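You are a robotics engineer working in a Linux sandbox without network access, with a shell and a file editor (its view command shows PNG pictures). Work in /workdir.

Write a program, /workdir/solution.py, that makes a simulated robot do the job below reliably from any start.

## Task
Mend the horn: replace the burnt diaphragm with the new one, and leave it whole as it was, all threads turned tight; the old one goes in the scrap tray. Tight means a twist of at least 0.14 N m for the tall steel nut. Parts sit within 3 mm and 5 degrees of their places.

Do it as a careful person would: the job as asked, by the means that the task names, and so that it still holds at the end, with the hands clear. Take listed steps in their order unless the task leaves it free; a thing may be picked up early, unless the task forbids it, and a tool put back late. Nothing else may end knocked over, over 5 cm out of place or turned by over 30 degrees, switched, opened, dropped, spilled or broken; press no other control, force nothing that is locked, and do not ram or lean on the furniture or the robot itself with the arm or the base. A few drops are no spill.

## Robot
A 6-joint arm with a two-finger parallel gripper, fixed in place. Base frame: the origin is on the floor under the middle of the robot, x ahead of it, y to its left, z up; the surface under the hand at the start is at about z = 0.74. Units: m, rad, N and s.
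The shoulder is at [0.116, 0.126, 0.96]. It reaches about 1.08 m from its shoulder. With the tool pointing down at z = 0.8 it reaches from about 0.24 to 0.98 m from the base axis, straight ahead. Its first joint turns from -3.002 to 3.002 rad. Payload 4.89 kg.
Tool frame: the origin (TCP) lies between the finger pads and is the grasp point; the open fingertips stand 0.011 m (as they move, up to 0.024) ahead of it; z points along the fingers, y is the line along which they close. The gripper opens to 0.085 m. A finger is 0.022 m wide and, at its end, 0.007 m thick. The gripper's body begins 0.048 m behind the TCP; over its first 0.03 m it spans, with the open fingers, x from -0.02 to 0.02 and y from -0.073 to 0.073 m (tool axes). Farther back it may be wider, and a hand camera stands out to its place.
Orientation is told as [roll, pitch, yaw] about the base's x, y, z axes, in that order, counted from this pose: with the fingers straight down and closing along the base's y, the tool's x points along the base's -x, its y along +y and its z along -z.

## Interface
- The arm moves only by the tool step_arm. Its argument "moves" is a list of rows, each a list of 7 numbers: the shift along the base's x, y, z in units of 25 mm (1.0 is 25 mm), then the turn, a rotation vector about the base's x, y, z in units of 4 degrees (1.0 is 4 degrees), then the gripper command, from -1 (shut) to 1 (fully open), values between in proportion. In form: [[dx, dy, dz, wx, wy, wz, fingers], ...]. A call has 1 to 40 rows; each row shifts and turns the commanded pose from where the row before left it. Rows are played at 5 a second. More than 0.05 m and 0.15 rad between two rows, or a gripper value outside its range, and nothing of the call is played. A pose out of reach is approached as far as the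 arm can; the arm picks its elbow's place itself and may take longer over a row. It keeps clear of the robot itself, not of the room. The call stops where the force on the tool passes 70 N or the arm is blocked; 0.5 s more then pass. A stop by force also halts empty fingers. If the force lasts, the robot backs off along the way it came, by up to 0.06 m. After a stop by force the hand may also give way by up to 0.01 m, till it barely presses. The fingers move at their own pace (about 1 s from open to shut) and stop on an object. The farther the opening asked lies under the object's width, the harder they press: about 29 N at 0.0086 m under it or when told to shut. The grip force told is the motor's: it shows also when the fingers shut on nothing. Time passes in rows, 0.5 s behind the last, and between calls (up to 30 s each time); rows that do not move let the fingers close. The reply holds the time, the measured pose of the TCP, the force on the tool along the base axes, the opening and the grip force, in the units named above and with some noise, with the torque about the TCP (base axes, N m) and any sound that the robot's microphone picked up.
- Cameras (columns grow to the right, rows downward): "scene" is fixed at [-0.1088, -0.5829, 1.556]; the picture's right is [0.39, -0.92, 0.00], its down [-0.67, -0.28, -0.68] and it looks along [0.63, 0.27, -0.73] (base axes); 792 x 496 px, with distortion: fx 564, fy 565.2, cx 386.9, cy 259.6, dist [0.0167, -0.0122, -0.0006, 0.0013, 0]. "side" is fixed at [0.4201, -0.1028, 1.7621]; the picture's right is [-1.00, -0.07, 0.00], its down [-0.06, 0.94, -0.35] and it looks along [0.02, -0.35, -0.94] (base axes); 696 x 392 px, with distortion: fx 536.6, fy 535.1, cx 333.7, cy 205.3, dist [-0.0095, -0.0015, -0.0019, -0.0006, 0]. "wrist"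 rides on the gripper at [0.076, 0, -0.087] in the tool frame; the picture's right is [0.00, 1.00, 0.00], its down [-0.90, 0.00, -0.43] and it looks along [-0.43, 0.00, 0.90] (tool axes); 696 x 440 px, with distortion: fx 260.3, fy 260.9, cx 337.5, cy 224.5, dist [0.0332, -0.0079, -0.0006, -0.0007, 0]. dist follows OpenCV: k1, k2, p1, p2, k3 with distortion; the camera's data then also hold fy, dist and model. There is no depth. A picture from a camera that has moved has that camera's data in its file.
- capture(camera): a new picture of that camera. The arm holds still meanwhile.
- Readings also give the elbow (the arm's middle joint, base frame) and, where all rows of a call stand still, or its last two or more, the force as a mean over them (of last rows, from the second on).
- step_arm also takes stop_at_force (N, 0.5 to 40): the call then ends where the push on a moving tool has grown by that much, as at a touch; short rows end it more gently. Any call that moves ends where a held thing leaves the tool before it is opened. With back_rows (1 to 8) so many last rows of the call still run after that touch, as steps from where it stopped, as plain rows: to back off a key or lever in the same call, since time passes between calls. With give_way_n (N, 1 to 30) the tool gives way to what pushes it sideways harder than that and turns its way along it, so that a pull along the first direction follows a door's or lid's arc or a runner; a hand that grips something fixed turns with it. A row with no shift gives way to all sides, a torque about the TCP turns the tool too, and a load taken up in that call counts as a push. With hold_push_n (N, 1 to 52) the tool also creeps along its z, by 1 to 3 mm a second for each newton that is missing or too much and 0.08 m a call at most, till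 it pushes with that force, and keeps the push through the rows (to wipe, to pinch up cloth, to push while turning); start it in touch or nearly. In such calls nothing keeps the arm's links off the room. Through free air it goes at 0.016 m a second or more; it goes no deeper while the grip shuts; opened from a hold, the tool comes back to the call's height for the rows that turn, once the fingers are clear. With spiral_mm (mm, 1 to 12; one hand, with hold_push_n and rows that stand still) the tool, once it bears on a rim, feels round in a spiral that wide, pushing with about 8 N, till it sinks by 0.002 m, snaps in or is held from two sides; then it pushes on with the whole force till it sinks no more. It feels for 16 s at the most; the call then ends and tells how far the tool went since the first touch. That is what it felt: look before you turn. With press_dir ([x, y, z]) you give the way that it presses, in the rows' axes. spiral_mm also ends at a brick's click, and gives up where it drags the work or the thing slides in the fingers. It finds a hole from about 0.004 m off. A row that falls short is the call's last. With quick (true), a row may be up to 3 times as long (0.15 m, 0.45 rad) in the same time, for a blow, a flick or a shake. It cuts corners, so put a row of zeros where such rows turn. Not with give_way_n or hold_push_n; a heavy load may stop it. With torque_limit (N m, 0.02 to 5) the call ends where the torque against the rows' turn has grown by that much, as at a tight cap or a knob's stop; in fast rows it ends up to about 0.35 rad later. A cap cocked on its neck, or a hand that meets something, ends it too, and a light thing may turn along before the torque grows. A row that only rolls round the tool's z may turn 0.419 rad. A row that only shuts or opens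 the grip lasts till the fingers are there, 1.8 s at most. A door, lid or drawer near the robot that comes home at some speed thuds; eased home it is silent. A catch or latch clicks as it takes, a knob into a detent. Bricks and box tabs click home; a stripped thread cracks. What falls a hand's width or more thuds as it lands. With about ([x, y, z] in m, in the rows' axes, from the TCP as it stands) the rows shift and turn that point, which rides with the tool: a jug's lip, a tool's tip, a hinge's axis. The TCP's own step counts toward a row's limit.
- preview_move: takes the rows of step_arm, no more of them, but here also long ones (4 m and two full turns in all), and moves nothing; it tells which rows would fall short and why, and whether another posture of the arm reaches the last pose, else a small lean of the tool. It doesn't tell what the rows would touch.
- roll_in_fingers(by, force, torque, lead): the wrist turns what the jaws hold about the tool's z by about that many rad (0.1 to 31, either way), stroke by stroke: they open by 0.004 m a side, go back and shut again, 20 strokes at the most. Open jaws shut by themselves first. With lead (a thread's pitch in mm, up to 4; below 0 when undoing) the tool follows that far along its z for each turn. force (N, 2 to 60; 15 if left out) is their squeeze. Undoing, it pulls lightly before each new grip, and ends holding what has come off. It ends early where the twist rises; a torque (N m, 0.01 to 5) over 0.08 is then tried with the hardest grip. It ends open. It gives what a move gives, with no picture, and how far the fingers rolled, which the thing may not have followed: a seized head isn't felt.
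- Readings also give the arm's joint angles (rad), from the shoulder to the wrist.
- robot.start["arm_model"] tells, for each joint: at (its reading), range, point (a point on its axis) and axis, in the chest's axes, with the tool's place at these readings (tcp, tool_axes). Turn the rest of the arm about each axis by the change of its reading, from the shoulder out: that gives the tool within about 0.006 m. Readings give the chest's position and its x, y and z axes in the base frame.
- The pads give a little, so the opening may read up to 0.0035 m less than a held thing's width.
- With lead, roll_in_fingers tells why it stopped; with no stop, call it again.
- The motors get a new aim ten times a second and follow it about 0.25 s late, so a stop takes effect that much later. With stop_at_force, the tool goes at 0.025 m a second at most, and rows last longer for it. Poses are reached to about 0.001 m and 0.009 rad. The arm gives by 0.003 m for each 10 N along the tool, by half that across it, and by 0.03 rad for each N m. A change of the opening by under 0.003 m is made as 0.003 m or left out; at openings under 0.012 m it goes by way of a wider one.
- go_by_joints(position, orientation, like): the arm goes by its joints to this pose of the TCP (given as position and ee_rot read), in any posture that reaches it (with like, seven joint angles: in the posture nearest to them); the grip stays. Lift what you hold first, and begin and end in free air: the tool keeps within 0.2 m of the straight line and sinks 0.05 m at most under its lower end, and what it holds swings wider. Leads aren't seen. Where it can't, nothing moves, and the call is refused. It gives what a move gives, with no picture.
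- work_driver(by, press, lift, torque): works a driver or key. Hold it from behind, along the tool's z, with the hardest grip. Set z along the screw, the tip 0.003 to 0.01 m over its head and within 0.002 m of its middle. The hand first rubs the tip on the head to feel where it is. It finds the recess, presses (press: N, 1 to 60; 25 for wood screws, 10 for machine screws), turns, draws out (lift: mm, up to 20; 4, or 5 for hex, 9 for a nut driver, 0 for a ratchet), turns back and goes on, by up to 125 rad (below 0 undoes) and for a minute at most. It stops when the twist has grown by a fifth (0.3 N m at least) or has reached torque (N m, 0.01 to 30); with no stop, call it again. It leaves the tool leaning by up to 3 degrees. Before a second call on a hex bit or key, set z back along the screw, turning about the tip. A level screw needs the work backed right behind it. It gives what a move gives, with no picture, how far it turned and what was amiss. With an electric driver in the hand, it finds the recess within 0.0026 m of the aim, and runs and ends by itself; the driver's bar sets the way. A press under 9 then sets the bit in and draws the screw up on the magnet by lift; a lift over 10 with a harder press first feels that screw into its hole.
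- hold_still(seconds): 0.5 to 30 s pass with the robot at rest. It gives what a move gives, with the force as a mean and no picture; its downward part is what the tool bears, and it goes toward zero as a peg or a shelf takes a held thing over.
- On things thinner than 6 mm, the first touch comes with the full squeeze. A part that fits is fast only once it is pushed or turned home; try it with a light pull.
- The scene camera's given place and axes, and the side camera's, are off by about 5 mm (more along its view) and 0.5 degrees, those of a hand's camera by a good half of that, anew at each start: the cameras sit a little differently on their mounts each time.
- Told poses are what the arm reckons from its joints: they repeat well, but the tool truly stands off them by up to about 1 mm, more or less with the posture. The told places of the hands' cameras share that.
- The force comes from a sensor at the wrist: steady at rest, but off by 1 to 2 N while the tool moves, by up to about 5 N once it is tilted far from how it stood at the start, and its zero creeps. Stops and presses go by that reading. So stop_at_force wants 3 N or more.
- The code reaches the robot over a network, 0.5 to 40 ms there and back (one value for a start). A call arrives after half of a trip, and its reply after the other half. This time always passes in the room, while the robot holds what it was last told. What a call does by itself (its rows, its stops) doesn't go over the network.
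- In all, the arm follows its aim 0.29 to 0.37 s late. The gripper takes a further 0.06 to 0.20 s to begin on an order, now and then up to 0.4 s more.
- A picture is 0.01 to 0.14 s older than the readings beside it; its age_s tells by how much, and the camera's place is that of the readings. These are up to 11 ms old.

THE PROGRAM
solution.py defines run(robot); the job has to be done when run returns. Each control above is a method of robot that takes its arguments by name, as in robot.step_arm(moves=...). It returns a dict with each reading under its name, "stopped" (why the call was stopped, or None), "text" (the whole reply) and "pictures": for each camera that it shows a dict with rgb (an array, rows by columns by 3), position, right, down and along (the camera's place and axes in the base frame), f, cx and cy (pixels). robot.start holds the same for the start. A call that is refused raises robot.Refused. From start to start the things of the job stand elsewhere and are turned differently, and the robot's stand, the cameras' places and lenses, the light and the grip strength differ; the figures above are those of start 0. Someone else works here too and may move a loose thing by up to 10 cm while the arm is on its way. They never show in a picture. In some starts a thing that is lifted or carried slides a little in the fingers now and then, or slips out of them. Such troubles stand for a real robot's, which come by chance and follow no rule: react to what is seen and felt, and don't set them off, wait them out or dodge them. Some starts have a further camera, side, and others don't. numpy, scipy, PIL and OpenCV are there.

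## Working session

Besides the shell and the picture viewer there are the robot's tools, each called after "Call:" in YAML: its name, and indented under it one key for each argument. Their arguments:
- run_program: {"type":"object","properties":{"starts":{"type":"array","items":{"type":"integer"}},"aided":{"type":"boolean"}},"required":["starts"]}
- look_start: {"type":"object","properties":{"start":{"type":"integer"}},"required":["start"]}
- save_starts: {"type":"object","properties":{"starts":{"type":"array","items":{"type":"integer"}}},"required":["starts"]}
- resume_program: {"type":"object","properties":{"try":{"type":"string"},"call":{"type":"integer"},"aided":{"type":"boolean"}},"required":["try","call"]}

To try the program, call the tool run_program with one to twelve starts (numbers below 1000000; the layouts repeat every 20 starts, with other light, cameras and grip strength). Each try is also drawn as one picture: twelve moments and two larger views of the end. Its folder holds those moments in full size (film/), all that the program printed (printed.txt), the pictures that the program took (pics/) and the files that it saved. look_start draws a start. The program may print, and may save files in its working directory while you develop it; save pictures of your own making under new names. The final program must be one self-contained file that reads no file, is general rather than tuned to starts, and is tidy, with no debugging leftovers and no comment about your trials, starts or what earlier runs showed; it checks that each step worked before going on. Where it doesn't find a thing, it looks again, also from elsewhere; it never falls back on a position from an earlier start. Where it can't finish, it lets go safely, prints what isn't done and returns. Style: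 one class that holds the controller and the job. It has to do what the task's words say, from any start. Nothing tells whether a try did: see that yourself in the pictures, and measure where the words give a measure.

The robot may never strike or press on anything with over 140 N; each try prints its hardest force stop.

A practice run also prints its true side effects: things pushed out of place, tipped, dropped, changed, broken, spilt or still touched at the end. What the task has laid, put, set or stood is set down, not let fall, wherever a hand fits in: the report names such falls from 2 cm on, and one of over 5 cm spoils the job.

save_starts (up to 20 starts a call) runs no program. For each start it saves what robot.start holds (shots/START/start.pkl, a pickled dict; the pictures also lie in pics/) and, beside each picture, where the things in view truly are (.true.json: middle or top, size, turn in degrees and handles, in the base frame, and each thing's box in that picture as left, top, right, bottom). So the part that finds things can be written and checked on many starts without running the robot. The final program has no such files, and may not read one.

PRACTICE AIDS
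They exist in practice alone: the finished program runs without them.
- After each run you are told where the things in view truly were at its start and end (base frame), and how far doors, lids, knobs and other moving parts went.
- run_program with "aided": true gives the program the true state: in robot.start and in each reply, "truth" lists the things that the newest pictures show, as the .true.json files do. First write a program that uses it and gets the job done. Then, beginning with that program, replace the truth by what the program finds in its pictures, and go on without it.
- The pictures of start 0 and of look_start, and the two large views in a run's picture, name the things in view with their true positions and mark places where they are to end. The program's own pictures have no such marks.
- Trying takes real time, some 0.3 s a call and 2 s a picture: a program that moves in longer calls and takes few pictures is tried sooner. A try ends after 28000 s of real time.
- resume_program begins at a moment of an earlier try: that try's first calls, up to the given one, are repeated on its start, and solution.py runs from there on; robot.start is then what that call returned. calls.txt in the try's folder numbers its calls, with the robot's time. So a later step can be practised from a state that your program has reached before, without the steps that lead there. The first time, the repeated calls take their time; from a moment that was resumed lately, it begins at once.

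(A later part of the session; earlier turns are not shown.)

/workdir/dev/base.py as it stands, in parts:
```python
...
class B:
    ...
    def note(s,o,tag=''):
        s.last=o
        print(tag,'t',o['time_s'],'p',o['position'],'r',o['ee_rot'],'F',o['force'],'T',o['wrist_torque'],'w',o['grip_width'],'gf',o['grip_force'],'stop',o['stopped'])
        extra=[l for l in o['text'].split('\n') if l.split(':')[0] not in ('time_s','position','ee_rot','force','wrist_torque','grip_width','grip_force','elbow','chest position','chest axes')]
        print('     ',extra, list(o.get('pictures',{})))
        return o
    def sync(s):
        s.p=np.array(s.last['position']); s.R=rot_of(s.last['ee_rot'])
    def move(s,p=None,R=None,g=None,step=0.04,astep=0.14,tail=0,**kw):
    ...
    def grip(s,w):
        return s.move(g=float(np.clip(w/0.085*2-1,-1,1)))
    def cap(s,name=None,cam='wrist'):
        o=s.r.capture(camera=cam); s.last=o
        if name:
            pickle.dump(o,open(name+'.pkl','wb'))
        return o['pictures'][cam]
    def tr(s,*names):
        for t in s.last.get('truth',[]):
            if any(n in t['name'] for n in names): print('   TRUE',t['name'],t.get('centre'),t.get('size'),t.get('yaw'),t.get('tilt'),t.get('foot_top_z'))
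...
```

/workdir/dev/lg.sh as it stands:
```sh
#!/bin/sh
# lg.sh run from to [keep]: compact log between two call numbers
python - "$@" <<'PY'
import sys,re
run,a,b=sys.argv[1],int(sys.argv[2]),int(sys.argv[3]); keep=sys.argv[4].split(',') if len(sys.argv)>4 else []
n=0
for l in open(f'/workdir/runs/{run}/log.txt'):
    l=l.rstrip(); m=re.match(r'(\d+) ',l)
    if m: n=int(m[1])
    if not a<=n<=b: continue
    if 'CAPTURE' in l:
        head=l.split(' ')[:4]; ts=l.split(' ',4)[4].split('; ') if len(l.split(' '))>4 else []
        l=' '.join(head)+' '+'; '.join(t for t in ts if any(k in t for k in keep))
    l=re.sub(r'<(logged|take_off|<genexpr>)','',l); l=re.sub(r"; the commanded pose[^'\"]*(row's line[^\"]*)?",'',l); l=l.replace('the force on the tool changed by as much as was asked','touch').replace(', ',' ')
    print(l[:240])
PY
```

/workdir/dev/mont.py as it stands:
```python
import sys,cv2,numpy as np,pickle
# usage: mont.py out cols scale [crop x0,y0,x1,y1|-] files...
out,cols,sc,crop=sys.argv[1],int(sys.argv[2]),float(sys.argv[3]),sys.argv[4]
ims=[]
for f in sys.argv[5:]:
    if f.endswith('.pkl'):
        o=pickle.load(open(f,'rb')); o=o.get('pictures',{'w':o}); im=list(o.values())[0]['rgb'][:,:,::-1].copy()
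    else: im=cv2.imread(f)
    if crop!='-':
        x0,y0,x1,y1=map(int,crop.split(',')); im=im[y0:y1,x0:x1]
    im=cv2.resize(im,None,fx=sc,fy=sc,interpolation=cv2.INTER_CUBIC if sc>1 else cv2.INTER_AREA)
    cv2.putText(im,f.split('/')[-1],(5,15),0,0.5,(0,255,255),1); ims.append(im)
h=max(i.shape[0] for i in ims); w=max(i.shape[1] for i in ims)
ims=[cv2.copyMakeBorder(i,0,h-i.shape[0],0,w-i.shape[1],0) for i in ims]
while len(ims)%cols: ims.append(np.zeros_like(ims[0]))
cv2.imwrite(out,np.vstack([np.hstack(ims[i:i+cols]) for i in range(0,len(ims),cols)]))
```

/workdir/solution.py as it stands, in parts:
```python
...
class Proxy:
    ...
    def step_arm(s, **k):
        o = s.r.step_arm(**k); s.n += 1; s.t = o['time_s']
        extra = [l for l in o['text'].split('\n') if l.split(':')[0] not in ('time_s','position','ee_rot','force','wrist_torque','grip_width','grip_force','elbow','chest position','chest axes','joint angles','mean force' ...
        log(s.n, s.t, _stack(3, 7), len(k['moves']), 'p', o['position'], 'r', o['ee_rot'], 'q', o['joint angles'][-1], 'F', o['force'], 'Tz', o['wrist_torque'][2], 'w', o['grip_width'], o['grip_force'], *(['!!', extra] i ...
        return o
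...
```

```bash
cd /workdir && dev/lg.sh 015_start9 305 450 newdia,orange,blue,tall,hornb | grep -v "travel\|fingers<\|settle\|regrip" | sed -E 's/tallnut \[[0-9. -]*0\.756\] y[-0-9.]* t0;? ?//g' | cut -c1-210 | head -120
```

```text
305 501.6 lower<feel_in<put_on 7 p [0.5841 0.2593 0.867] r [0.002 -0.016 0.014] q 0.215 F [0.5 -0.8 -0.6] Tz 0.01 w 0.0556 20.9 !! ["stopped in row 7: touch's line as far along as the tool got"]
306 502.9 move<rise<feel_in<put_on 3 p [0.5842 0.2593 0.875] r [0.002 -0.016 0.014] q 0.215 F [-0.4 -0.9 -0.6] Tz 0.01 w 0.0556 20.8
307 502.9 CAPTURE inspect<feel_in<put_on newdia [0.584 0.259 0.859] y-90.0 t0; bluecov [0.408 0.369 0.759] y-61.0 t0; ho
   FIT diaphragm inspect<feel_in<put_on GOOD shape 0.71 col 1.00 seen 0.79 d [-0.26 -0.17  0.11] [-0.    0.35  0.09] tilt 0.3 ERR [-0.2   0.34  1.68] yaw 0.6 tilt 0
309 506.1 lower<feel_in<put_on 7 p [0.5842 0.2594 0.867] r [-0.002 -0.021 0.009] q 0.222 F [-0.3 -0.7 0.0] Tz 0.01 w 0.0556 21.3 !! ["stopped in row 7: touch's line as far along as the tool got"]
310 507.3 move<rise<feel_in<put_on 3 p [0.5849 0.2591 0.8749] r [-0.002 -0.019 0.011] q 0.22 F [0.9 -0.2 -1.2] Tz 0.0 w 0.0556 21.6
311 507.3 CAPTURE inspect<feel_in<put_on newdia [0.585 0.259 0.859] y-90.0 t0; bluecov [0.408 0.369 0.759] y-61.0 t0; ho
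   FIT diaphragm inspect<feel_in<put_on GOOD shape 0.72 col 1.00 seen 0.79 d [0.33 0.15 0.07] [ 0.02  0.16 -0.1 ] tilt 0.2 ERR [-0.1   0.23  1.65] yaw 0.3 tilt 0
313 510.6 lower<feel_in<put_on 7 p [0.5845 0.26 0.8668] r [-0.002 -0.021 0.011] q 0.222 F [-0.1 -1.6 0.2] Tz 0.02 w 0.0556 20.7 !! ["stopped in row 7: touch's line as far along as the tool got"]
314 511.9 move<rise<feel_in<put_on 3 p [0.5844 0.26 0.8748] r [-0.002 -0.019 0.011] q 0.222 F [-0.3 -0.7 -0.6] Tz -0.01 w 0.0556 21.0
315 511.9 CAPTURE inspect<feel_in<put_on newdia [0.585 0.26 0.859] y-90.0 t0; bluecov [0.408 0.369 0.759] y-61.0 t0; hor
   FIT diaphragm inspect<feel_in<put_on GOOD shape 0.70 col 1.00 seen 0.79 d [-0.23 -0.17  0.03] [ 0.05 -0.15 -0.04] tilt 0.1 ERR [-0.84 -0.05  1.58] yaw 0.2 tilt 0
320 519.0 lower<feel_in<put_on 7 p [0.5841 0.2603 0.8667] r [-0.002 -0.021 0.011] q 0.223 F [1.4 -1.5 -0.3] Tz 0.02 w 0.0556 21.2 !! ["stopped in row 7: touch's line as far along as the tool got"]
321 520.2 move<rise<feel_in<put_on 3 p [0.584 0.2602 0.8751] r [-0.002 -0.019 0.011] q 0.223 F [0.3 -0.9 -1.2] Tz -0.02 w 0.0556 21.8
322 520.2 CAPTURE inspect<feel_in<put_on newdia [0.584 0.26 0.86] y-90.0 t0; bluecov [0.408 0.369 0.759] y-61.0 t0; horn
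   FIT diaphragm inspect<feel_in<put_on GOOD shape 0.70 col 1.00 seen 0.79 d [-0.06  0.01 -0.02] [ 0.07  0.07 -0.01] tilt 0.1 ERR [-0.3   0.15  0.87] yaw 0.2 tilt 0
324 523.6 lower<feel_in<put_on 7 p [0.5836 0.2595 0.8667] r [-0.002 -0.021 0.009] q 0.222 F [0.2 -1.0 -0.1] Tz 0.01 w 0.0556 20.7 !! ["stopped in row 7: touch's line as far along as the tool got"]
325 524.8 move<rise<feel_in<put_on 3 p [0.5836 0.2594 0.8752] r [-0.002 -0.019 0.009] q 0.222 F [0.3 -0.6 -1.2] Tz 0.01 w 0.0556 21.8
326 524.8 CAPTURE inspect<feel_in<put_on newdia [0.584 0.26 0.86] y-90.0 t0; bluecov [0.408 0.369 0.759] y-61.0 t0; horn
   FIT diaphragm inspect<feel_in<put_on GOOD shape 0.71 col 1.00 seen 0.79 d [ 0.12 -0.01 -0.35] [-0.06  0.02  0.08] tilt 0.2 ERR [-0.58 -0.65  0.62] yaw 0.2 tilt 0
331 532.0 lower<feel_in<put_on 7 p [0.584 0.2594 0.8665] r [-0.002 -0.021 0.011] q 0.222 F [0.2 -0.2 0.1] Tz 0.02 w 0.0556 21.4 !! ["stopped in row 7: touch's line as far along as the tool got"]
333 534.9 move<rise<let_go<put_on 6 p [0.5839 0.259 0.896] r [-0.002 -0.021 0.011] q 0.222 F [-0.1 -1.5 -0.4] Tz 0.0 w 0.068 0.1
335 536.1 CAPTURE put_on newdia [0.584 0.259 0.851] y-90.0 t0; bluecov [0.408 0.369 0.759] y-61.0 t0; hornbod [0.584 0.2
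   FIT diaphragm measure<put_on GOOD shape 0.69 col 1.00 seen 0.82 d [-0.03 -0.38  0.96] [-0.01 -0.62  0.29] tilt 0.6 ERR [0.03 0.09 1.16] yaw 0.5 tilt 0
   FIT diaphragm measure<put_on GOOD shape 0.69 col 1.00 seen 0.82 d [-0.    0.    0.02] [ 0.01 -0.04 -0.  ] tilt 0.7 ERR [0.02 0.09 1.19] yaw 0.5 tilt 0
===== put_on ['the damping ring']
340 544.0 CAPTURE approach<pick<put_on newdia [0.584 0.259 0.851] y-90.0 t0; orangerin [0.335 0.21 0.745] y-76.0 t0; bluecov [0.408 0.369 0.759] y-61.0 t0; tall
   FIT damping measure<approach<pick GOOD shape 0.81 col 1.00 seen 0.78 d [-0.2   0.04  0.  ] [0. 0. 0.] tilt 0.0 ERR [0.06 0.36 0.2 ] yaw 0.4 tilt 0
341 545.3 move<approach<pick<put_on 3 p [0.3349 0.2104 0.7834] r [-0.003 -0.002 0.253] q 0.005 F [0.3 -0.9 -0.4] Tz 0.02 w 0.068 0.0
342 547.1 lower<approach<pick<put_on 6 p [0.3348 0.2103 0.7631] r [-0.003 -0.002 0.253] q 0.005 F [0.1 -0.3 0.1] Tz 0.02 w 0.068 0.1
344 550.6 take_up<pick<put_on 7 p [0.3347 0.2104 0.7695] r [-0.003 -0.002 0.253] q 0.005 F [0.0 -0.5 -1.1] Tz 0.01 w 0.0473 3.1
345 552.2 move<rise<take_up<pick 5 p [0.3348 0.2105 0.7838] r [-0.003 -0.002 0.253] q 0.005 F [0.6 -0.9 -1.5] Tz -0.01 w 0.0473 3.2
346 552.2 CAPTURE inspect<take_up<pick<put_on newdia [0.584 0.259 0.851] y-90.0 t0; orangerin [0.335 0.21 0.765] y-76.0 t0; bluecov [0.408 0.369 0.759] y-61.0 t0; tallnut [0.412 0.254 0.756] y-128.0 t
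   FIT damping inspect<take_up<pick GOOD shape 0.70 col 0.99 seen 0.77 d [-0.08 -0.44  0.34] [ 0.11 -0.38  0.  ] tilt 0.4 ERR [0.17 0.06 0.94] yaw 0.4 tilt 0
349 558.2 CAPTURE check_horn<bring_to_seat<put_on newdia [0.584 0.259 0.851] y-90.0 t0; orangerin [0.623 0.269 0.927] y-77.0 t0; bluecov [0.408 0.369 0.759] y-61.0 t0; tallnut [0.412 0.254 0.756] y-12
   FIT horn body fit_horn<check_horn<bring_to_seat GOOD shape 0.90 col 1.00 seen 0.63 d [0.01 0.13 0.  ] [0.   0.   0.06] tilt 0.0 ERR [ 0.13 -0.4   0.2 ] yaw 0.2 tilt 0
350 559.6 move<bring_to_seat<put_on 4 p [0.584 0.2601 0.9453] r [-0.005 0.005 0.235] q -0.003 F [0.5 -0.6 -0.5] Tz 0.01 w 0.0473 3.1
351 561.3 move<bring_to_seat<put_on 5 p [0.5837 0.2599 0.8952] r [-0.005 0.005 0.235] q -0.003 F [0.6 -0.5 -0.6] Tz 0.03 w 0.0473 3.2
352 561.3 CAPTURE inspect<bring_to_seat<put_on newdia [0.584 0.259 0.851] y-90.0 t0; orangerin [0.584 0.26 0.877] y-77.0 t0; bluecov [0.408 0.369 0.759] y-61.0 t0; tallnut [0.412 0.254 0.756] y-128.0 
   FIT damping inspect<bring_to_seat<put_on GOOD shape 0.70 col 1.00 seen 0.78 d [-0.34  0.4   0.31] [-0.11  0.56 -0.  ] tilt 0.6 ERR [-0.43 -0.27  0.65] yaw 0.4 tilt 0
354 564.8 lower<feel_in<put_on 8 p [0.5839 0.2596 0.8767] r [-0.004 -0.002 0.236] q -0.005 F [0.2 -1.6 -0.3] Tz 0.02 w 0.0473 2.8 !! ["stopped in row 8: touch's line as far along as the tool got"]
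356 567.9 move<rise<let_go<put_on 6 p [0.5836 0.2596 0.907] r [-0.004 -0.002 0.236] q -0.005 F [-0.1 -0.6 -0.6] Tz 0.0 w 0.068 0.0
358 569.1 CAPTURE put_on newdia [0.584 0.26 0.851] y-90.0 t0; orangerin [0.584 0.26 0.858] y-78.0 t0; bluecov [0.408 0.369 0.759] y-61.0 t0; tallnut [0.431 0.14
   FIT damping measure<put_on GOOD shape 0.80 col 1.00 seen 0.78 d [0.01 0.45 0.47] [ 0.22 -0.25  0.  ] tilt 0.3 ERR [0.11 0.03 0.67] yaw -11.8 tilt 0
===== put_on ['the cover']
363 576.4 CAPTURE approach<pick<put_on newdia [0.584 0.26 0.851] y-90.0 t0; bluecov [0.408 0.369 0.759] y-61.0 t0; hornb
   FIT cover measure<approach<pick GOOD shape 0.74 col 1.00 seen 0.94 d [ 0.   -0.02  0.  ] [0.   0.   0.09] tilt 0.0 ERR [0.86 0.24 0.2 ] yaw -0.0 tilt 0
   FIT cover measure<approach<pick GOOD shape 0.74 col 1.00 seen 0.94 d [-0. -0.  0.] [ 0.    0.   -0.58] tilt 0.0 ERR [0.86 0.24 0.2 ] yaw -0.0 tilt 0
364 577.7 move<approach<pick<put_on 3 p [0.4088 0.3689 0.8091] r [-0.003 -0.002 0.513] q 0.037 F [0.2 -1.2 0.1] Tz 0.01 w 0.046 0.1
365 579.5 lower<approach<pick<put_on 6 p [0.4087 0.3694 0.79] r [-0.003 -0.002 0.513] q 0.037 F [0.5 -0.5 0.4] Tz 0.02 w 0.046 0.0
367 583.0 take_up<pick<put_on 7 p [0.4085 0.3691 0.7951] r [-0.003 -0.002 0.513] q 0.037 F [0.8 -0.5 -2.0] Tz 0.01 w 0.03 36.1
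368 584.7 move<rise<take_up<pick 5 p [0.4087 0.369 0.8091] r [-0.003 -0.002 0.513] q 0.037 F [0.1 -0.8 -2.6] Tz 0.0 w 0.03 35.9
369 584.7 CAPTURE inspect<take_up<pick<put_on newdia [0.584 0.26 0.851] y-90.0 t0; bluecov [0.408 0.369 0.778] y-61.0 t0; 
   FIT cover inspect<take_up<pick GOOD shape 0.78 col 0.90 seen 0.71 d [ 0.07  0.04 -0.53] [ 0.06 -0.41 -0.06] tilt 0.4 ERR [ 0.81 -0.09 -0.23] yaw -0.1 tilt 0
372 590.1 CAPTURE check_horn<bring_to_seat<put_on newdia [0.584 0.26 0.851] y-90.0 t0; orangerin [0.584 0.26 0.858] y-78.0 t0; bluecov [0.623 0.26 0.915] y-90.0 t0; tallnut [0.412 0.254 0.756] y-128.0
   FIT horn body fit_horn<check_horn<bring_to_seat GOOD shape 0.93 col 1.00 seen 0.48 d [-0.16  0.15  0.  ] [ 0.    0.   -0.31] tilt 0.0 ERR [-0.03 -0.26  0.2 ] yaw -0.1 tilt 0
373 591.6 move<bring_to_seat<put_on 4 p [0.5839 0.2601 0.9456] r [-0.002 0.005 0.014] q 0.216 F [0.7 -1.4 -1.5] Tz 0.01 w 0.03 35.8
374 593.0 move<bring_to_seat<put_on 4 p [0.584 0.2601 0.9209] r [-0.002 0.005 0.014] q 0.216 F [0.6 -0.6 -0.7] Tz 0.02 w 0.03 36.2
375 593.0 CAPTURE inspect<bring_to_seat<put_on newdia [0.584 0.26 0.851] y-90.0 t0; bluecov [0.583 0.26 0.89] y-90.0 t0; 
   FIT cover inspect<bring_to_seat<put_on GOOD shape 0.72 col 0.75 seen 0.70 d [0.01 0.2  0.22] [-0.07  0.1  -0.02] tilt 0.1 ERR [ 0.88  0.22 -0.21] yaw 0.3 tilt 0
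380 600.6 lower<feel_in<put_on 12 p [0.5841 0.2601 0.9011] r [-0.002 0.002 0.014] q 0.216 F [-0.3 -0.8 -1.5] Tz 0.02 w 0.03 35.3 !! ["stopped in row 10: touch's line as far along as the tool got"]
382 603.7 move<rise<let_go<put_on 6 p [0.5837 0.2599 0.9309] r [-0.002 0.002 0.014] q 0.216 F [-0.4 -1.3 -0.8] Tz 0.0 w 0.046 0.0
384 605.1 CAPTURE put_on newdia [0.585 0.26 0.851] y-90.0 t0; bluecov [0.583 0.26 0.866] y-90.0 t2; hornbod [0.584 0.26 
   FIT cover measure<put_on GOOD shape 0.73 col 1.00 seen 0.95 d [-1.05 -0.15  3.82] [ 0.25 -1.07  2.19] tilt 1.1 ERR [-0.44 -0.49  2.02] yaw 2.1 tilt 2
   FIT cover measure<put_on GOOD shape 0.71 col 1.00 seen 0.95 d [-0.41 -0.09  0.56] [-0.18 -0.02  0.85] tilt 1.1 ERR [-0.87 -0.54  2.57] yaw 2.4 tilt 2
===== screw_on ['nut 1']
389 612.0 CAPTURE approach<pick<screw_on newdia [0.585 0.26 0.851] y-90.0 t0; bluecov [0.583 0.26 0.866] y-90.0 t2; horn
   FIT steel nut measure<approach<pick GOOD shape 0.65 col 1.00 seen 0.84 d [-0.07  0.19  0.  ] [ 0.  0. -0.] tilt 0.0 ERR [0.36 0.5  0.7 ] yaw 45.9 tilt 0
390 613.2 move<approach<pick<screw_on 3 p [0.4224 0.1989 0.8054] r [0.005 0.0 0.178] q -0.009 F [0.6 -0.8 -0.2] Tz 0.03 w 0.026 0.1
391 615.1 lower<approach<pick<screw_on 6 p [0.4231 0.1991 0.7855] r [0.005 0.0 0.178] q -0.009 F [0.4 -1.0 0.4] Tz 0.03 w 0.026 0.0
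393 618.4 take_up<pick<screw_on 7 p [0.423 0.1993 0.7914] r [0.005 0.0 0.178] q -0.009 F [0.3 -0.9 -1.2] Tz -0.01 w 0.0199 35.9
394 620.0 move<rise<take_up<pick 5 p [0.4227 0.1991 0.8053] r [0.005 0.0 0.178] q -0.009 F [0.0 -0.5 -1.6] Tz -0.01 w 0.0199 35.7
395 620.0 CAPTURE inspect<take_up<pick<screw_on newdia [0.585 0.26 0.851] y-90.0 t0; bluecov [0.583 0.26 0.866] y-90.0 t2; tallnut [0.422 0.199 0.776] y-126.0 t1; tallnut [0.431 0.145 0.756] y-135.0 t
   FIT steel nut inspect<take_up<pick GOOD shape 0.77 col 1.00 seen 0.86 d [ 1.68 -0.14 -2.34] [0.12 0.78 0.  ] tilt 0.8 ERR [ 1.92  0.35 -1.94] yaw 45.9 tilt 1
398 625.1 CAPTURE check_horn<bring_to_seat<screw_on newdia [0.585 0.26 0.851] y-90.0 t0; bluecov [0.583 0.26 0.866] y-90.0 t2; tallnut [0.622 0.269 0.916] y-124.0 t0; tallnut [0.431 0.145 0.756] y-135
   FIT horn body fit_horn<check_horn<bring_to_seat GOOD shape 0.68 col 1.00 seen 0.94 d [0.37 0.05 0.  ] [0.   0.   0.29] tilt 0.0 ERR [ 0.34 -0.21  0.2 ] yaw 0.2 tilt 0
399 626.4 move<bring_to_seat<screw_on 3 p [0.6246 0.2593 0.9451] r [0.003 -0.017 0.241] q -0.03 F [0.2 0.0 -0.3] Tz 0.01 w 0.0199 35.4
400 627.8 move<bring_to_seat<screw_on 4 p [0.6244 0.2594 0.9132] r [0.003 -0.017 0.241] q -0.03 F [0.3 -0.7 0.2] Tz 0.02 w 0.0199 35.4
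401 627.8 CAPTURE inspect<bring_to_seat<screw_on newdia [0.585 0.26 0.851] y-90.0 t0; bluecov [0.583 0.26 0.866] y-90.0 t2; tallnut [0.624 0.26 0.884] y-123.0 t1; tallnut [0.431 0.145 0.756] y-135.0 t
   FIT steel nut inspect<bring_to_seat<screw_on GOOD shape 0.73 col 1.00 seen 0.86 d [ 0.68  0.   -1.17] [0.03 0.09 0.  ] tilt 0.1 ERR [ 2.83 -0.04 -3.19] yaw 46.6 tilt 1
403 634.8 lower<feel_in<screw_on 5 p [0.6288 0.2595 0.9035] r [0.0 -0.016 3.065] q -2.855 F [-0.9 -0.9 3.2] Tz 0.03 w 0.0199 36.2
404 636.0 move<screw_on 3 p [0.6289 0.2596 0.9035] r [0.0 -0.016 3.065] q -2.855 F [-1.3 -1.1 4.7] Tz 0.02 w 0.0199 35.7
405 640.6 spin<screw_on 20 p [0.6266 0.2595 0.9004] r [-0.01 -0.019 -2.636] q 2.847 F [-6.0 -0.7 -1.2] Tz 0.04 w 0.0199 36.1
406 642.3 move<rise<on_thread<screw_on 5 p [0.6267 0.2595 0.9004] r [-0.012 -0.017 -2.641] q 2.852 F [-4.5 -0.7 -7.4] Tz 0.04 w 0.0199 35.8
407 643.5 move<on_thread<screw_on 3 p [0.6267 0.2594 0.9004] r [-0.012 -0.017 -2.641] q 2.852 F [-6.3 -0.9 -0.9] Tz 0.02 w 0.0199 35.8
411 655.1 spin<run_down<screw_on 20 p [0.6277 0.2601 0.8999] r [-0.012 -0.016 -2.641] q 2.85 F [-4.0 -0.2 0.1] Tz 0.02 w 0.0185 35.9
415 663.9 spin<run_down<screw_on 19 p [0.6276 0.258 0.9001] r [0.016 -0.007 1.904] q -1.696 F [0.0 -1.3 0.1] Tz 0.0 w 0.0195 35.8 !! ['stopped in row 5: the torque grew by the amount asked']
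417 666.6 spin<tighten<screw_on 2 p [0.6277 0.2581 0.9001] r [0.017 0.003 1.206] q -0.998 F [0.7 -0.7 -0.7] Tz 0.01 w 0.0265 0.0
418 667.6 tighten<screw_on 2 p [0.6277 0.2581 0.9001] r [0.017 0.003 1.209] q -1.002 F [0.6 -0.6 -0.4] Tz 0.01 w 0.0265 0.0
420 669.9 spin<tighten<screw_on 2 p [0.6266 0.2586 0.9002] r [0.019 0.003 1.152] q -0.944 F [-4.2 0.4 -0.2] Tz 0.02 w 0.0195 35.8
421 670.9 spin<tighten<screw_on 2 p [0.6266 0.2587 0.9002] r [0.017 0.007 1.092] q -0.883 F [-3.7 -0.4 0.1] Tz 0.03 w 0.0195 35.8
422 672.0 spin<tighten<screw_on 2 p [0.6265 0.2587 0.9002] r [0.018 0.007 1.033] q -0.824 F [-3.2 0.4 -0.1] Tz 0.02 w 0.0195 35.9
423 673.0 spin<tighten<screw_on 2 p [0.6264 0.2587 0.9001] r [0.018 0.007 0.974] q -0.766 F [-3.7 0.2 -0.5] Tz 0.03 w 0.0195 35.9
424 674.0 spin<tighten<screw_on 2 p [0.6264 0.2588 0.9001] r [0.018 0.007 0.915] q -0.707 F [-3.8 -0.2 0.6] Tz 0.03 w 0.0195 36.1
425 675.1 spin<tighten<screw_on 2 p [0.6263 0.2588 0.9001] r [0.016 0.009 0.85] q -0.641 F [-3.6 0.1 0.0] Tz 0.04 w 0.0195 36.2
426 676.1 spin<tighten<screw_on 2 p [0.6263 0.2589 0.9001] r [0.015 0.009 0.792] q -0.583 F [-4.0 0.8 -0.8] Tz 0.03 w 0.0195 35.3
427 677.1 spin<tighten<screw_on 2 p [0.6262 0.2589 0.9001] r [0.014 0.009 0.733] q -0.525 F [-4.0 0.6 -0.7] Tz 0.02 w 0.0195 35.6
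428 678.2 spin<tighten<screw_on 2 p [0.6262 0.259 0.9001] r [0.014 0.01 0.67] q -0.461 F [-3.6 0.1 0.4] Tz 0.03 w 0.0195 35.7
429 679.2 spin<tighten<screw_on 2 p [0.6262 0.259 0.9001] r [0.014 0.012 0.611] q -0.401 F [-3.1 0.2 -0.6] Tz 0.03 w 0.0195 36.0
430 680.3 spin<tighten<screw_on 2 p [0.6262 0.2591 0.9001] r [0.013 0.012 0.552] q -0.342 F [-4.2 0.0 -0.6] Tz 0.03 w 0.0195 36.2
431 681.3 spin<tighten<screw_on 2 p [0.6262 0.2591 0.9001] r [0.012 0.014 0.492] q -0.284 F [-4.0 -0.1 -0.3] Tz 0.02 w 0.0195 35.6
432 682.3 spin<tighten<screw_on 2 p [0.6263 0.2593 0.9001] r [0.013 0.016 0.433] q -0.223 F [-3.6 0.8 -0.1] Tz 0.03 w 0.0195 35.8
433 683.4 spin<tighten<screw_on 2 p [0.6263 0.2595 0.9001] r [0.009 0.019 0.367] q -0.157 F [-4.4 0.1 -0.3] Tz 0.02 w 0.0195 36.0
434 684.4 spin<tighten<screw_on 2 p [0.6263 0.2594 0.9] r [0.009 0.019 0.311] q -0.101 F [-4.2 2.9 -0.4] Tz 0.03 w 0.0195 36.1
435 685.5 spin<tighten<screw_on 2 p [0.6262 0.2595 0.9] r [0.009 0.017 0.251] q -0.042 F [-4.3 2.6 0.3] Tz 0.03 w 0.0195 35.9
436 686.6 spin<tighten<screw_on 2 p [0.6263 0.2595 0.9] r [0.007 0.019 0.192] q 0.019 F [-4.6 2.4 0.1] Tz 0.03 w 0.0195 36.0
437 687.6 spin<tighten<screw_on 2 p [0.6263 0.2596 0.9] r [0.007 0.02 0.131] q 0.079 F [-4.5 2.3 -0.3] Tz 0.04 w 0.0195 35.3
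438 688.6 spin<tighten<screw_on 2 p [0.6263 0.2596 0.9] r [0.003 0.018 0.068] q 0.141 F [-4.2 1.9 1.3] Tz 0.03 w 0.0195 35.7
439 689.7 spin<tighten<screw_on 2 p [0.6264 0.2597 0.9] r [0.004 0.021 0.012] q 0.199 F [-4.3 3.2 0.4] Tz 0.03 w 0.0195 35.2
440 690.7 spin<tighten<screw_on 2 p [0.6263 0.2597 0.9] r [0.003 0.017 -0.049] q 0.258 F [-4.6 3.1 0.2] Tz 0.03 w 0.0195 35.7
441 691.8 spin<tighten<screw_on 2 p [0.6265 0.2598 0.8999] r [0.0 0.021 -0.113] q 0.325 F [-4.1 2.7 0.6] Tz 0.03 w 0.0195 36.1
442 692.8 spin<tighten<screw_on 2 p [0.6264 0.2598 0.8999] r [0.0 0.017 -0.173] q 0.382 F [-4.0 2.3 0.5] Tz 0.01 w 0.0195 35.6
443 693.8 spin<tighten<screw_on 2 p [0.6269 0.2598 0.8998] r [-0.003 0.021 -0.227] q 0.438 F [-4.5 2.9 0.7] Tz 0.02 w 0.0195 36.1
444 695.0 spin<tighten<screw_on 2 p [0.6269 0.2598 0.8998] r [-0.004 0.019 -0.29] q 0.499 F [-1.7 4.4 0.3] Tz 0.02 w 0.0195 35.5
445 696.0 spin<tighten<screw_on 2 p [0.6268 0.2598 0.8998] r [-0.004 0.017 -0.347] q 0.559 F [-1.4 4.1 -0.4] Tz 0.03 w 0.0195 36.1
446 697.0 spin<tighten<screw_on 2 p [0.6269 0.2598 0.8998] r [-0.002 0.018 -0.412] q 0.621 F [-1.6 4.4 -0.6] Tz 0.02 w 0.0195 36.2
447 698.1 spin<tighten<screw_on 2 p [0.6268 0.2598 0.8997] r [-0.003 0.016 -0.469] q 0.681 F [-1.7 3.5 -0.7] Tz 0.02 w 0.0195 35.8
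448 699.1 spin<tighten<screw_on 2 p [0.6269 0.2597 0.8997] r [-0.002 0.016 -0.529] q 0.737 F [-0.8 4.7 -0.4] Tz 0.03 w 0.0195 36.2
449 700.2 spin<tighten<screw_on 2 p [0.6272 0.2596 0.8997] r [-0.004 0.012 -0.593] q 0.805 F [-1.0 4.0 -0.8] Tz 0.0 w 0.0191 35.9
```

```bash
cd /workdir && cat dev/base.py > solution.py && cat >> solution.py <<'EOF'
def run(robot):
    b=B(robot); b.g=-1.
    b.cap('a0'); b.tr('ring','cover','new','horn b')
    o=robot.step_arm(moves=[[0,0,0,0,0,0,-1]]*3,hold_push_n=12,spiral_mm=2); b.note(o,'spiral'); b.sync()
    b.cap('a1'); b.tr('ring','cover','new','horn b')
    b.grip(0.046)
    b.move(b.p+[0,0,0.03],tail=1)
    b.cap('a2'); b.tr('ring','cover','new','horn b')
    b.grip(0.012)
    b.move(b.p-[0,0,0.03],step=0.0015,stop_at_force=3)
    b.move(b.p-[0,0,0.003],step=0.0015,tail=1)
    b.cap('a3'); b.tr('ring','cover','new','horn b')
EOF
```

```text
(no output)
```

Call:
resume_program:
  try: "015_start9"
  call: 380
  aided: true

```text
start 9: the program ran to its end; ended at 619 s after 10 calls; force stops 0; side effects: horn cover is still touched; picture: runs/016_start9/film.png
truly, at the start (base frame, m): new diaphragm middle [0.589, 0.083, 0.773], turned -49.0 degrees; blue rear cover middle [0.584, 0.26, 0.864], turned -90.0 degrees; tall steel nut middle [0.626, 0.26, 0.866], turned -90.0 degrees; tall steel nut middle [0.563, 0.296, 0.866], turned -90.0 degrees; tall steel nut middle [0.563, 0.224, 0.866], turned -90.0 degrees; scrap tray top [0.469, -0.066, 0.744], turned -107.0 degrees; horn body middle [0.584, 0.26, 0.799], turned -90.0 degrees; green spares carton middle [0.589, 0.083, 0.752], turned -74.0 degrees; scrap tray middle [0.469, -0.066, 0.751], turned -107.0 degrees; horn tweeter leaflet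 middle [0.879, 0.176, 0.873], turned -76.0 degrees
truly, at the end (base frame, m): new diaphragm middle [0.584, 0.26, 0.851], turned -90.0 degrees; blue rear cover middle [0.584, 0.261, 0.864], turned -90.0 degrees; tall steel nut middle [0.422, 0.199, 0.756], turned -126.0 degrees; tall steel nut middle [0.412, 0.254, 0.756], turned -128.0 degrees; tall steel nut middle [0.431, 0.145, 0.756], turned -135.0 degrees; burnt diaphragm middle [0.469, -0.066, 0.753], turned -118.0 degrees; scrap tray top [0.469, -0.066, 0.744], turned -107.0 degrees; horn body middle [0.584, 0.26, 0.799], turned -90.0 degrees; green spares carton middle [0.589, 0.083, 0.752], turned -74.0 degrees; horn tweeter leaflet middle [0.879, 0.176, 0.873], turned -76.0 degrees; scrap tray middle [0.469, -0.066, 0.751], turned -107.0 degrees
sured one'] []
   TRUE new diaphragm [0.584, 0.26, 0.851] [0.056, 0.06, 0.018] -90.0 0 [0.842, 0.86]
   TRUE blue rear cover [0.584, 0.261, 0.864] [0.102, 0.102, 0.038] -90.0 0 [0.845, 0.883]
   TRUE horn body [0.584, 0.26, 0.799] [0.17, 0.17, 0.118] -90.0 0 [0.74, 0.858]
move t 611.4 p [0.5844, 0.2606, 0.8943] r [-0.002, 0.004, 0.012] F [-0.1, -0.6, -0.1] T [0.08, -0.03, 0.03] w 0.046 gf 0.1 stop None
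      ['mean force: [0.14, -0.74, -0.06]', 'joint angles: [0.23, 0.356, 0.0, 1.817, 2.168, 1.571, 0.218]', "joints allow a turn about the tool's z of: [2.793, -3.142]"] []
move t 612.4 p [0.5844, 0.2607, 0.9247] r [-0.002, 0.004, 0.012] F [-0.2, -0.6, -1.0] T [0.07, -0.04, -0.01] w 0.046 gf 0.1 stop None
      ['joint angles: [0.23, 0.316, 0.0, 1.78, 2.093, 1.571, 0.218]', "joints allow a turn about the tool's z of: [2.793, -3.142]"] []
   TRUE new diaphragm [0.584, 0.26, 0.851] [0.056, 0.06, 0.018] -90.0 0 [0.842, 0.86]
   TRUE blue rear cover [0.584, 0.261, 0.864] [0.102, 0.102, 0.038] -90.0 0 [0.845, 0.883]
   TRUE horn body [0.584, 0.26, 0.799] [0.17, 0.17, 0.118] -90.0 0 [0.74, 0.858]
move t 613.9 p [0.5845, 0.2608, 0.9246] r [-0.002, 0.004, 0.012] F [-0.2, -0.8, -0.9] T [0.1, -0.04, -0.01] w 0.012 gf 0.1 stop None
      ['mean force: [-0.16, -0.69, -1.08]', 'joint angles: [0.23, 0.316, 0.0, 1.78, 2.093, 1.571, 0.218]', "joints allow a turn about the tool's z of: [2.793, -3.142]"] []
move t 617.2 p [0.5847, 0.2608, 0.9072] r [-0.002, 0.004, 0.012] F [0.1, -0.9, 0.1] T [0.13, -0.03, 0.02] w 0.012 gf 0.1 stop stopped in row 14: the force on the tool changed by as much as was asked; the commanded pose now lies on the row's line, as far along as the tool got
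      ['joint angles: [0.23, 0.339, 0.0, 1.801, 2.136, 1.571, 0.218]', "joints allow a turn about the tool's z of: [2.793, -3.142]", "stopped in row 14: the force on the tool changed by as much as was asked; the commanded pose now lies on the row's line, as far along as the tool got"] []
move t 618.7 p [0.5846, 0.2609, 0.9072] r [-0.002, 0.002, 0.012] F [-1.6, -1.5, 6.8] T [0.15, -0.03, 0.03] w 0.012 gf 0.0 stop None
      ['joint angles: [0.23, 0.339, 0.0, 1.803, 2.14, 1.571, 0.218]', "joints allow a turn about the tool's z of: [2.793, -3.142]"] []
   TRUE new diaphragm [0.584, 0.26, 0.851] [0.056, 0.06, 0.018] -90.0 0 [0.842, 0.86]
   TRUE blue rear cover [0.584, 0.261, 0.864] [0.102, 0.102, 0.038] -90.0 0 [0.845, 0.883]
   TRUE horn body [0.584, 0.26, 0.799] [0.17, 0.17, 0.118] -90.0 0 [0.74, 0.858]
```

```bash
cd /workdir; head -12 runs/016_start9/printed.txt | cut -c1-600; cat runs/016_start9/calls.txt | tail -12; python dev/mont.py dev/a.png 2 1.6 150,100,550,400 runs/016_start9/a0.pkl runs/016_start9/a1.pkl runs/016_start9/a2.pkl runs/015_start9/pics/384_wrist.png
```

```text
   TRUE new diaphragm [0.585, 0.26, 0.851] [0.056, 0.06, 0.018] -90.0 0 [0.842, 0.86]
   TRUE blue rear cover [0.584, 0.26, 0.87] [0.102, 0.102, 0.038] -90.0 2 [0.849, 0.891]
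   TRUE horn body [0.584, 0.26, 0.799] [0.17, 0.17, 0.118] -90.0 0 [0.74, 0.858]
spiral t 610.1 p [0.5845, 0.2607, 0.8943] r [-0.002, 0.004, 0.012] F [0.2, -1.5, 0.3] T [0.14, -0.02, 0.03] w 0.03 gf 36.1 stop stopped in row 3: it sank and bears again, or is held from two sides; the commanded pose is now the measured one
      ['mean force: [-0.25, -0.7, 6.26]', 'joint angles: [0.23, 0.356, 0.0, 1.815, 2.168, 1.573, 0.218]', "joints allow a turn about the tool's z of: [2.793, -3.142]", 'the tool went since the first touch: [0.0005, 0.0008, -0.0019]', 'stopped in row 3: it sank and bears again, or is held from two sides; the commanded pose is now the measured one'] []
   TRUE new diaphragm [0.584, 0.26, 0.851] [0.056, 0.06, 0.018] -90.0 0 [0.842, 0.86]
   TRUE blue rear cover [0.584, 0.261, 0.864] [0.102, 0.102, 0.038] -90.0 0 [0.845, 0.883]
   TRUE horn body [0.584, 0.26, 0.799] [0.17, 0.17, 0.118] -90.0 0 [0.74, 0.858]
move t 611.4 p [0.5844, 0.2606, 0.8943] r [-0.002, 0.004, 0.012] F [-0.1, -0.6, -0.1] T [0.08, -0.03, 0.03] w 0.046 gf 0.1 stop None
      ['mean force: [0.14, -0.74, -0.06]', 'joint angles: [0.23, 0.356, 0.0, 1.817, 2.168, 1.571, 0.218]', "joints allow a turn about the tool's z of: [2.793, -3.142]"] []
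move t 612.4 p [0.5844, 0.2607, 0.9247] r [-0.002, 0.004, 0.012] F [-0.2, -0.6, -1.0] T [0.07, -0.04, -0.01] w 0.046 gf 0.1 stop None
      ['joint angles: [0.23, 0.316, 0.0, 1.78, 2.093, 1.571, 0.218]', "joints allow a turn about the tool's z of: [2.793, -3.142]"] []
379 598.0 s step_arm
380 600.6 s step_arm
381 600.6 s capture
382 610.1 s step_arm
383 610.1 s capture
384 611.4 s step_arm
385 612.4 s step_arm
386 612.4 s capture
387 613.9 s step_arm
388 617.2 s step_arm
389 618.7 s step_arm
390 618.7 s capture[ WARN:0@0.019] global loadsave.cpp:275 findDecoder imread_('runs/015_start9/pics/384_wrist.png'): can't open/read file: check file path/integrity
Traceback (most recent call last):
  File "/workdir/dev/mont.py", line 10, in <module>
    x0,y0,x1,y1=map(int,crop.split(',')); im=im[y0:y1,x0:x1]
                                             ~~^^^^^^^^^^^^^
TypeError: 'NoneType' object is not subscriptable
```

View /workdir/dev/a.png

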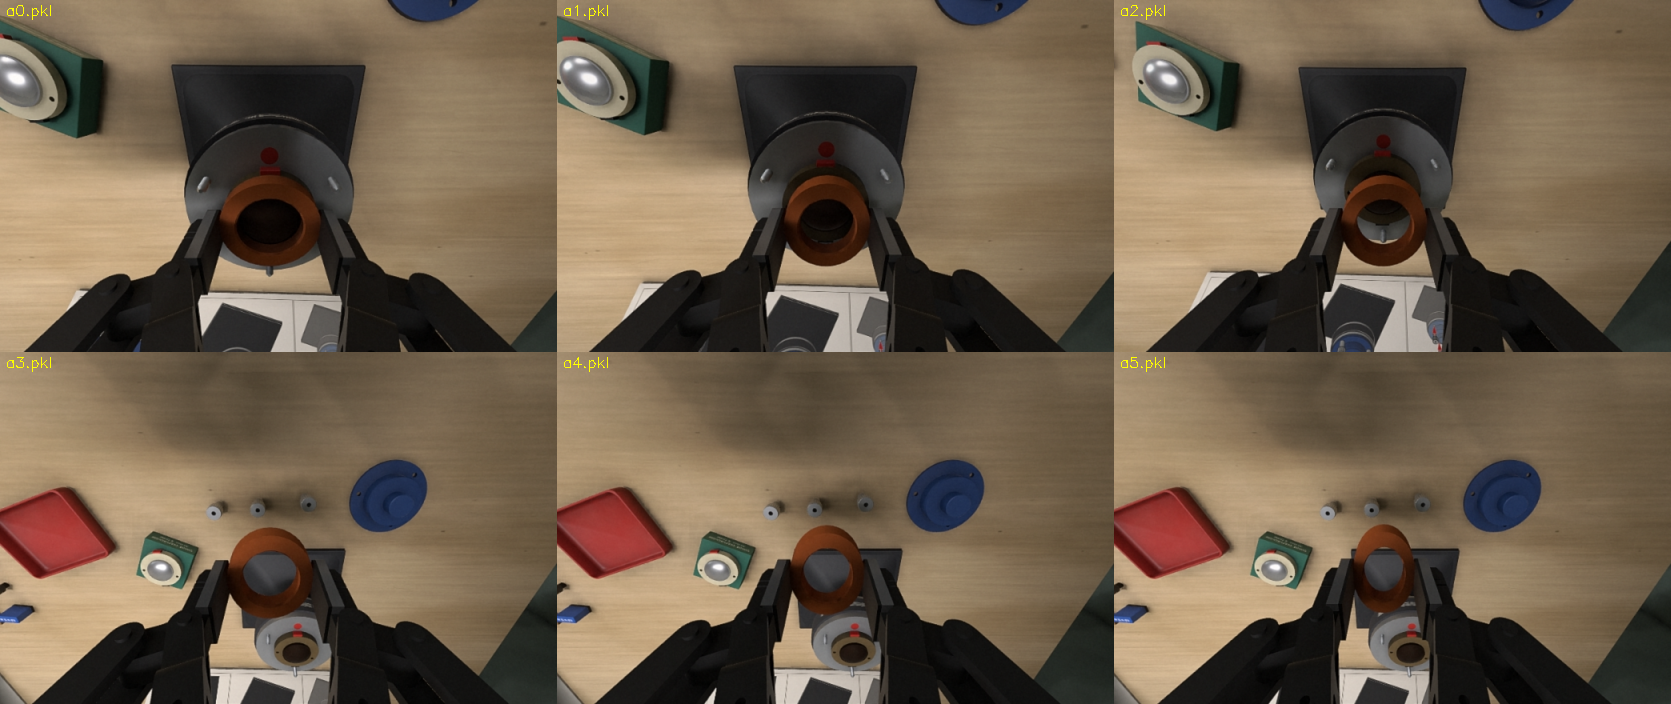

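```bash
cd /workdir && ls runs/015_start9/pics | wc -l; ls runs/015_start9/pics | grep png | tr '\n' ' ' | cut -c1-900; echo; grep -c CAPTURE runs/015_start9/log.txt; ls runs/015_start1/pics | grep -c png;  grep -c CAPTURE runs/015_start1/log.txt; du -sh runs; df -h /workdir | tail -1; nproc; dev/lg.sh 015_start1 470 610 none | grep "tighten\|=====" | grep -v "fingers<" | awk '{printf "%s ", ($1=="=====")? "\n"$3$4 : $(NF-3)}'
```

```text
178
000_scene.png 000_side.png 000_wrist.png 003_wrist.png 008_wrist.png 011_wrist.png 015_wrist.png 025_wrist.png 028_wrist.png 032_wrist.png 037_wrist.png 040_wrist.png 097_wrist.png 101_wrist.png 104_wrist.png 111_wrist.png 117_wrist.png 167_wrist.png 171_wrist.png 174_wrist.png 180_wrist.png 186_wrist.png 234_wrist.png 237_wrist.png 240_wrist.png 247_wrist.png 252_wrist.png 258_wrist.png 262_wrist.png 265_wrist.png 271_wrist.png 277_wrist.png 283_wrist.png 286_wrist.png 289_wrist.png 296_wrist.png 301_wrist.png 307_wrist.png 310_wrist.png 313_wrist.png 315_wrist.png 317_wrist.png 319_wrist.png 322_wrist.png 328_wrist.png 334_wrist.png 340_wrist.png 343_wrist.png 346_wrist.png 351_wrist.png 355_wrist.png 359_wrist.png 366_wrist.png 370_wrist.png 380_wrist.png 385_wrist.png 391_wrist.png 395_wrist.png 398_wrist.png 404_wrist.png 409_wrist.png 415_wrist.png 419_wrist.png 422_wrist.png 431_w

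86
75
72
579M	runs
/dev/vda        252G  2.0G   80G   3% /
2
0.0 0.01 0.17 0.17 0.2 0.16 0.13 0.07 0.01 0.02 -0.05 0.12 0.23 0.0 
['nut3'] -0.01 0.0 0.16 0.12 0.15 0.24 -0.02 
['nut1'] -0.06 -0.07 0.23 -0.02 
['nut2'] -0.01 0.0 0.24 0.0 
['nut3'] 0.01 0.0 0.14 0.27 0.0 
[] 
```

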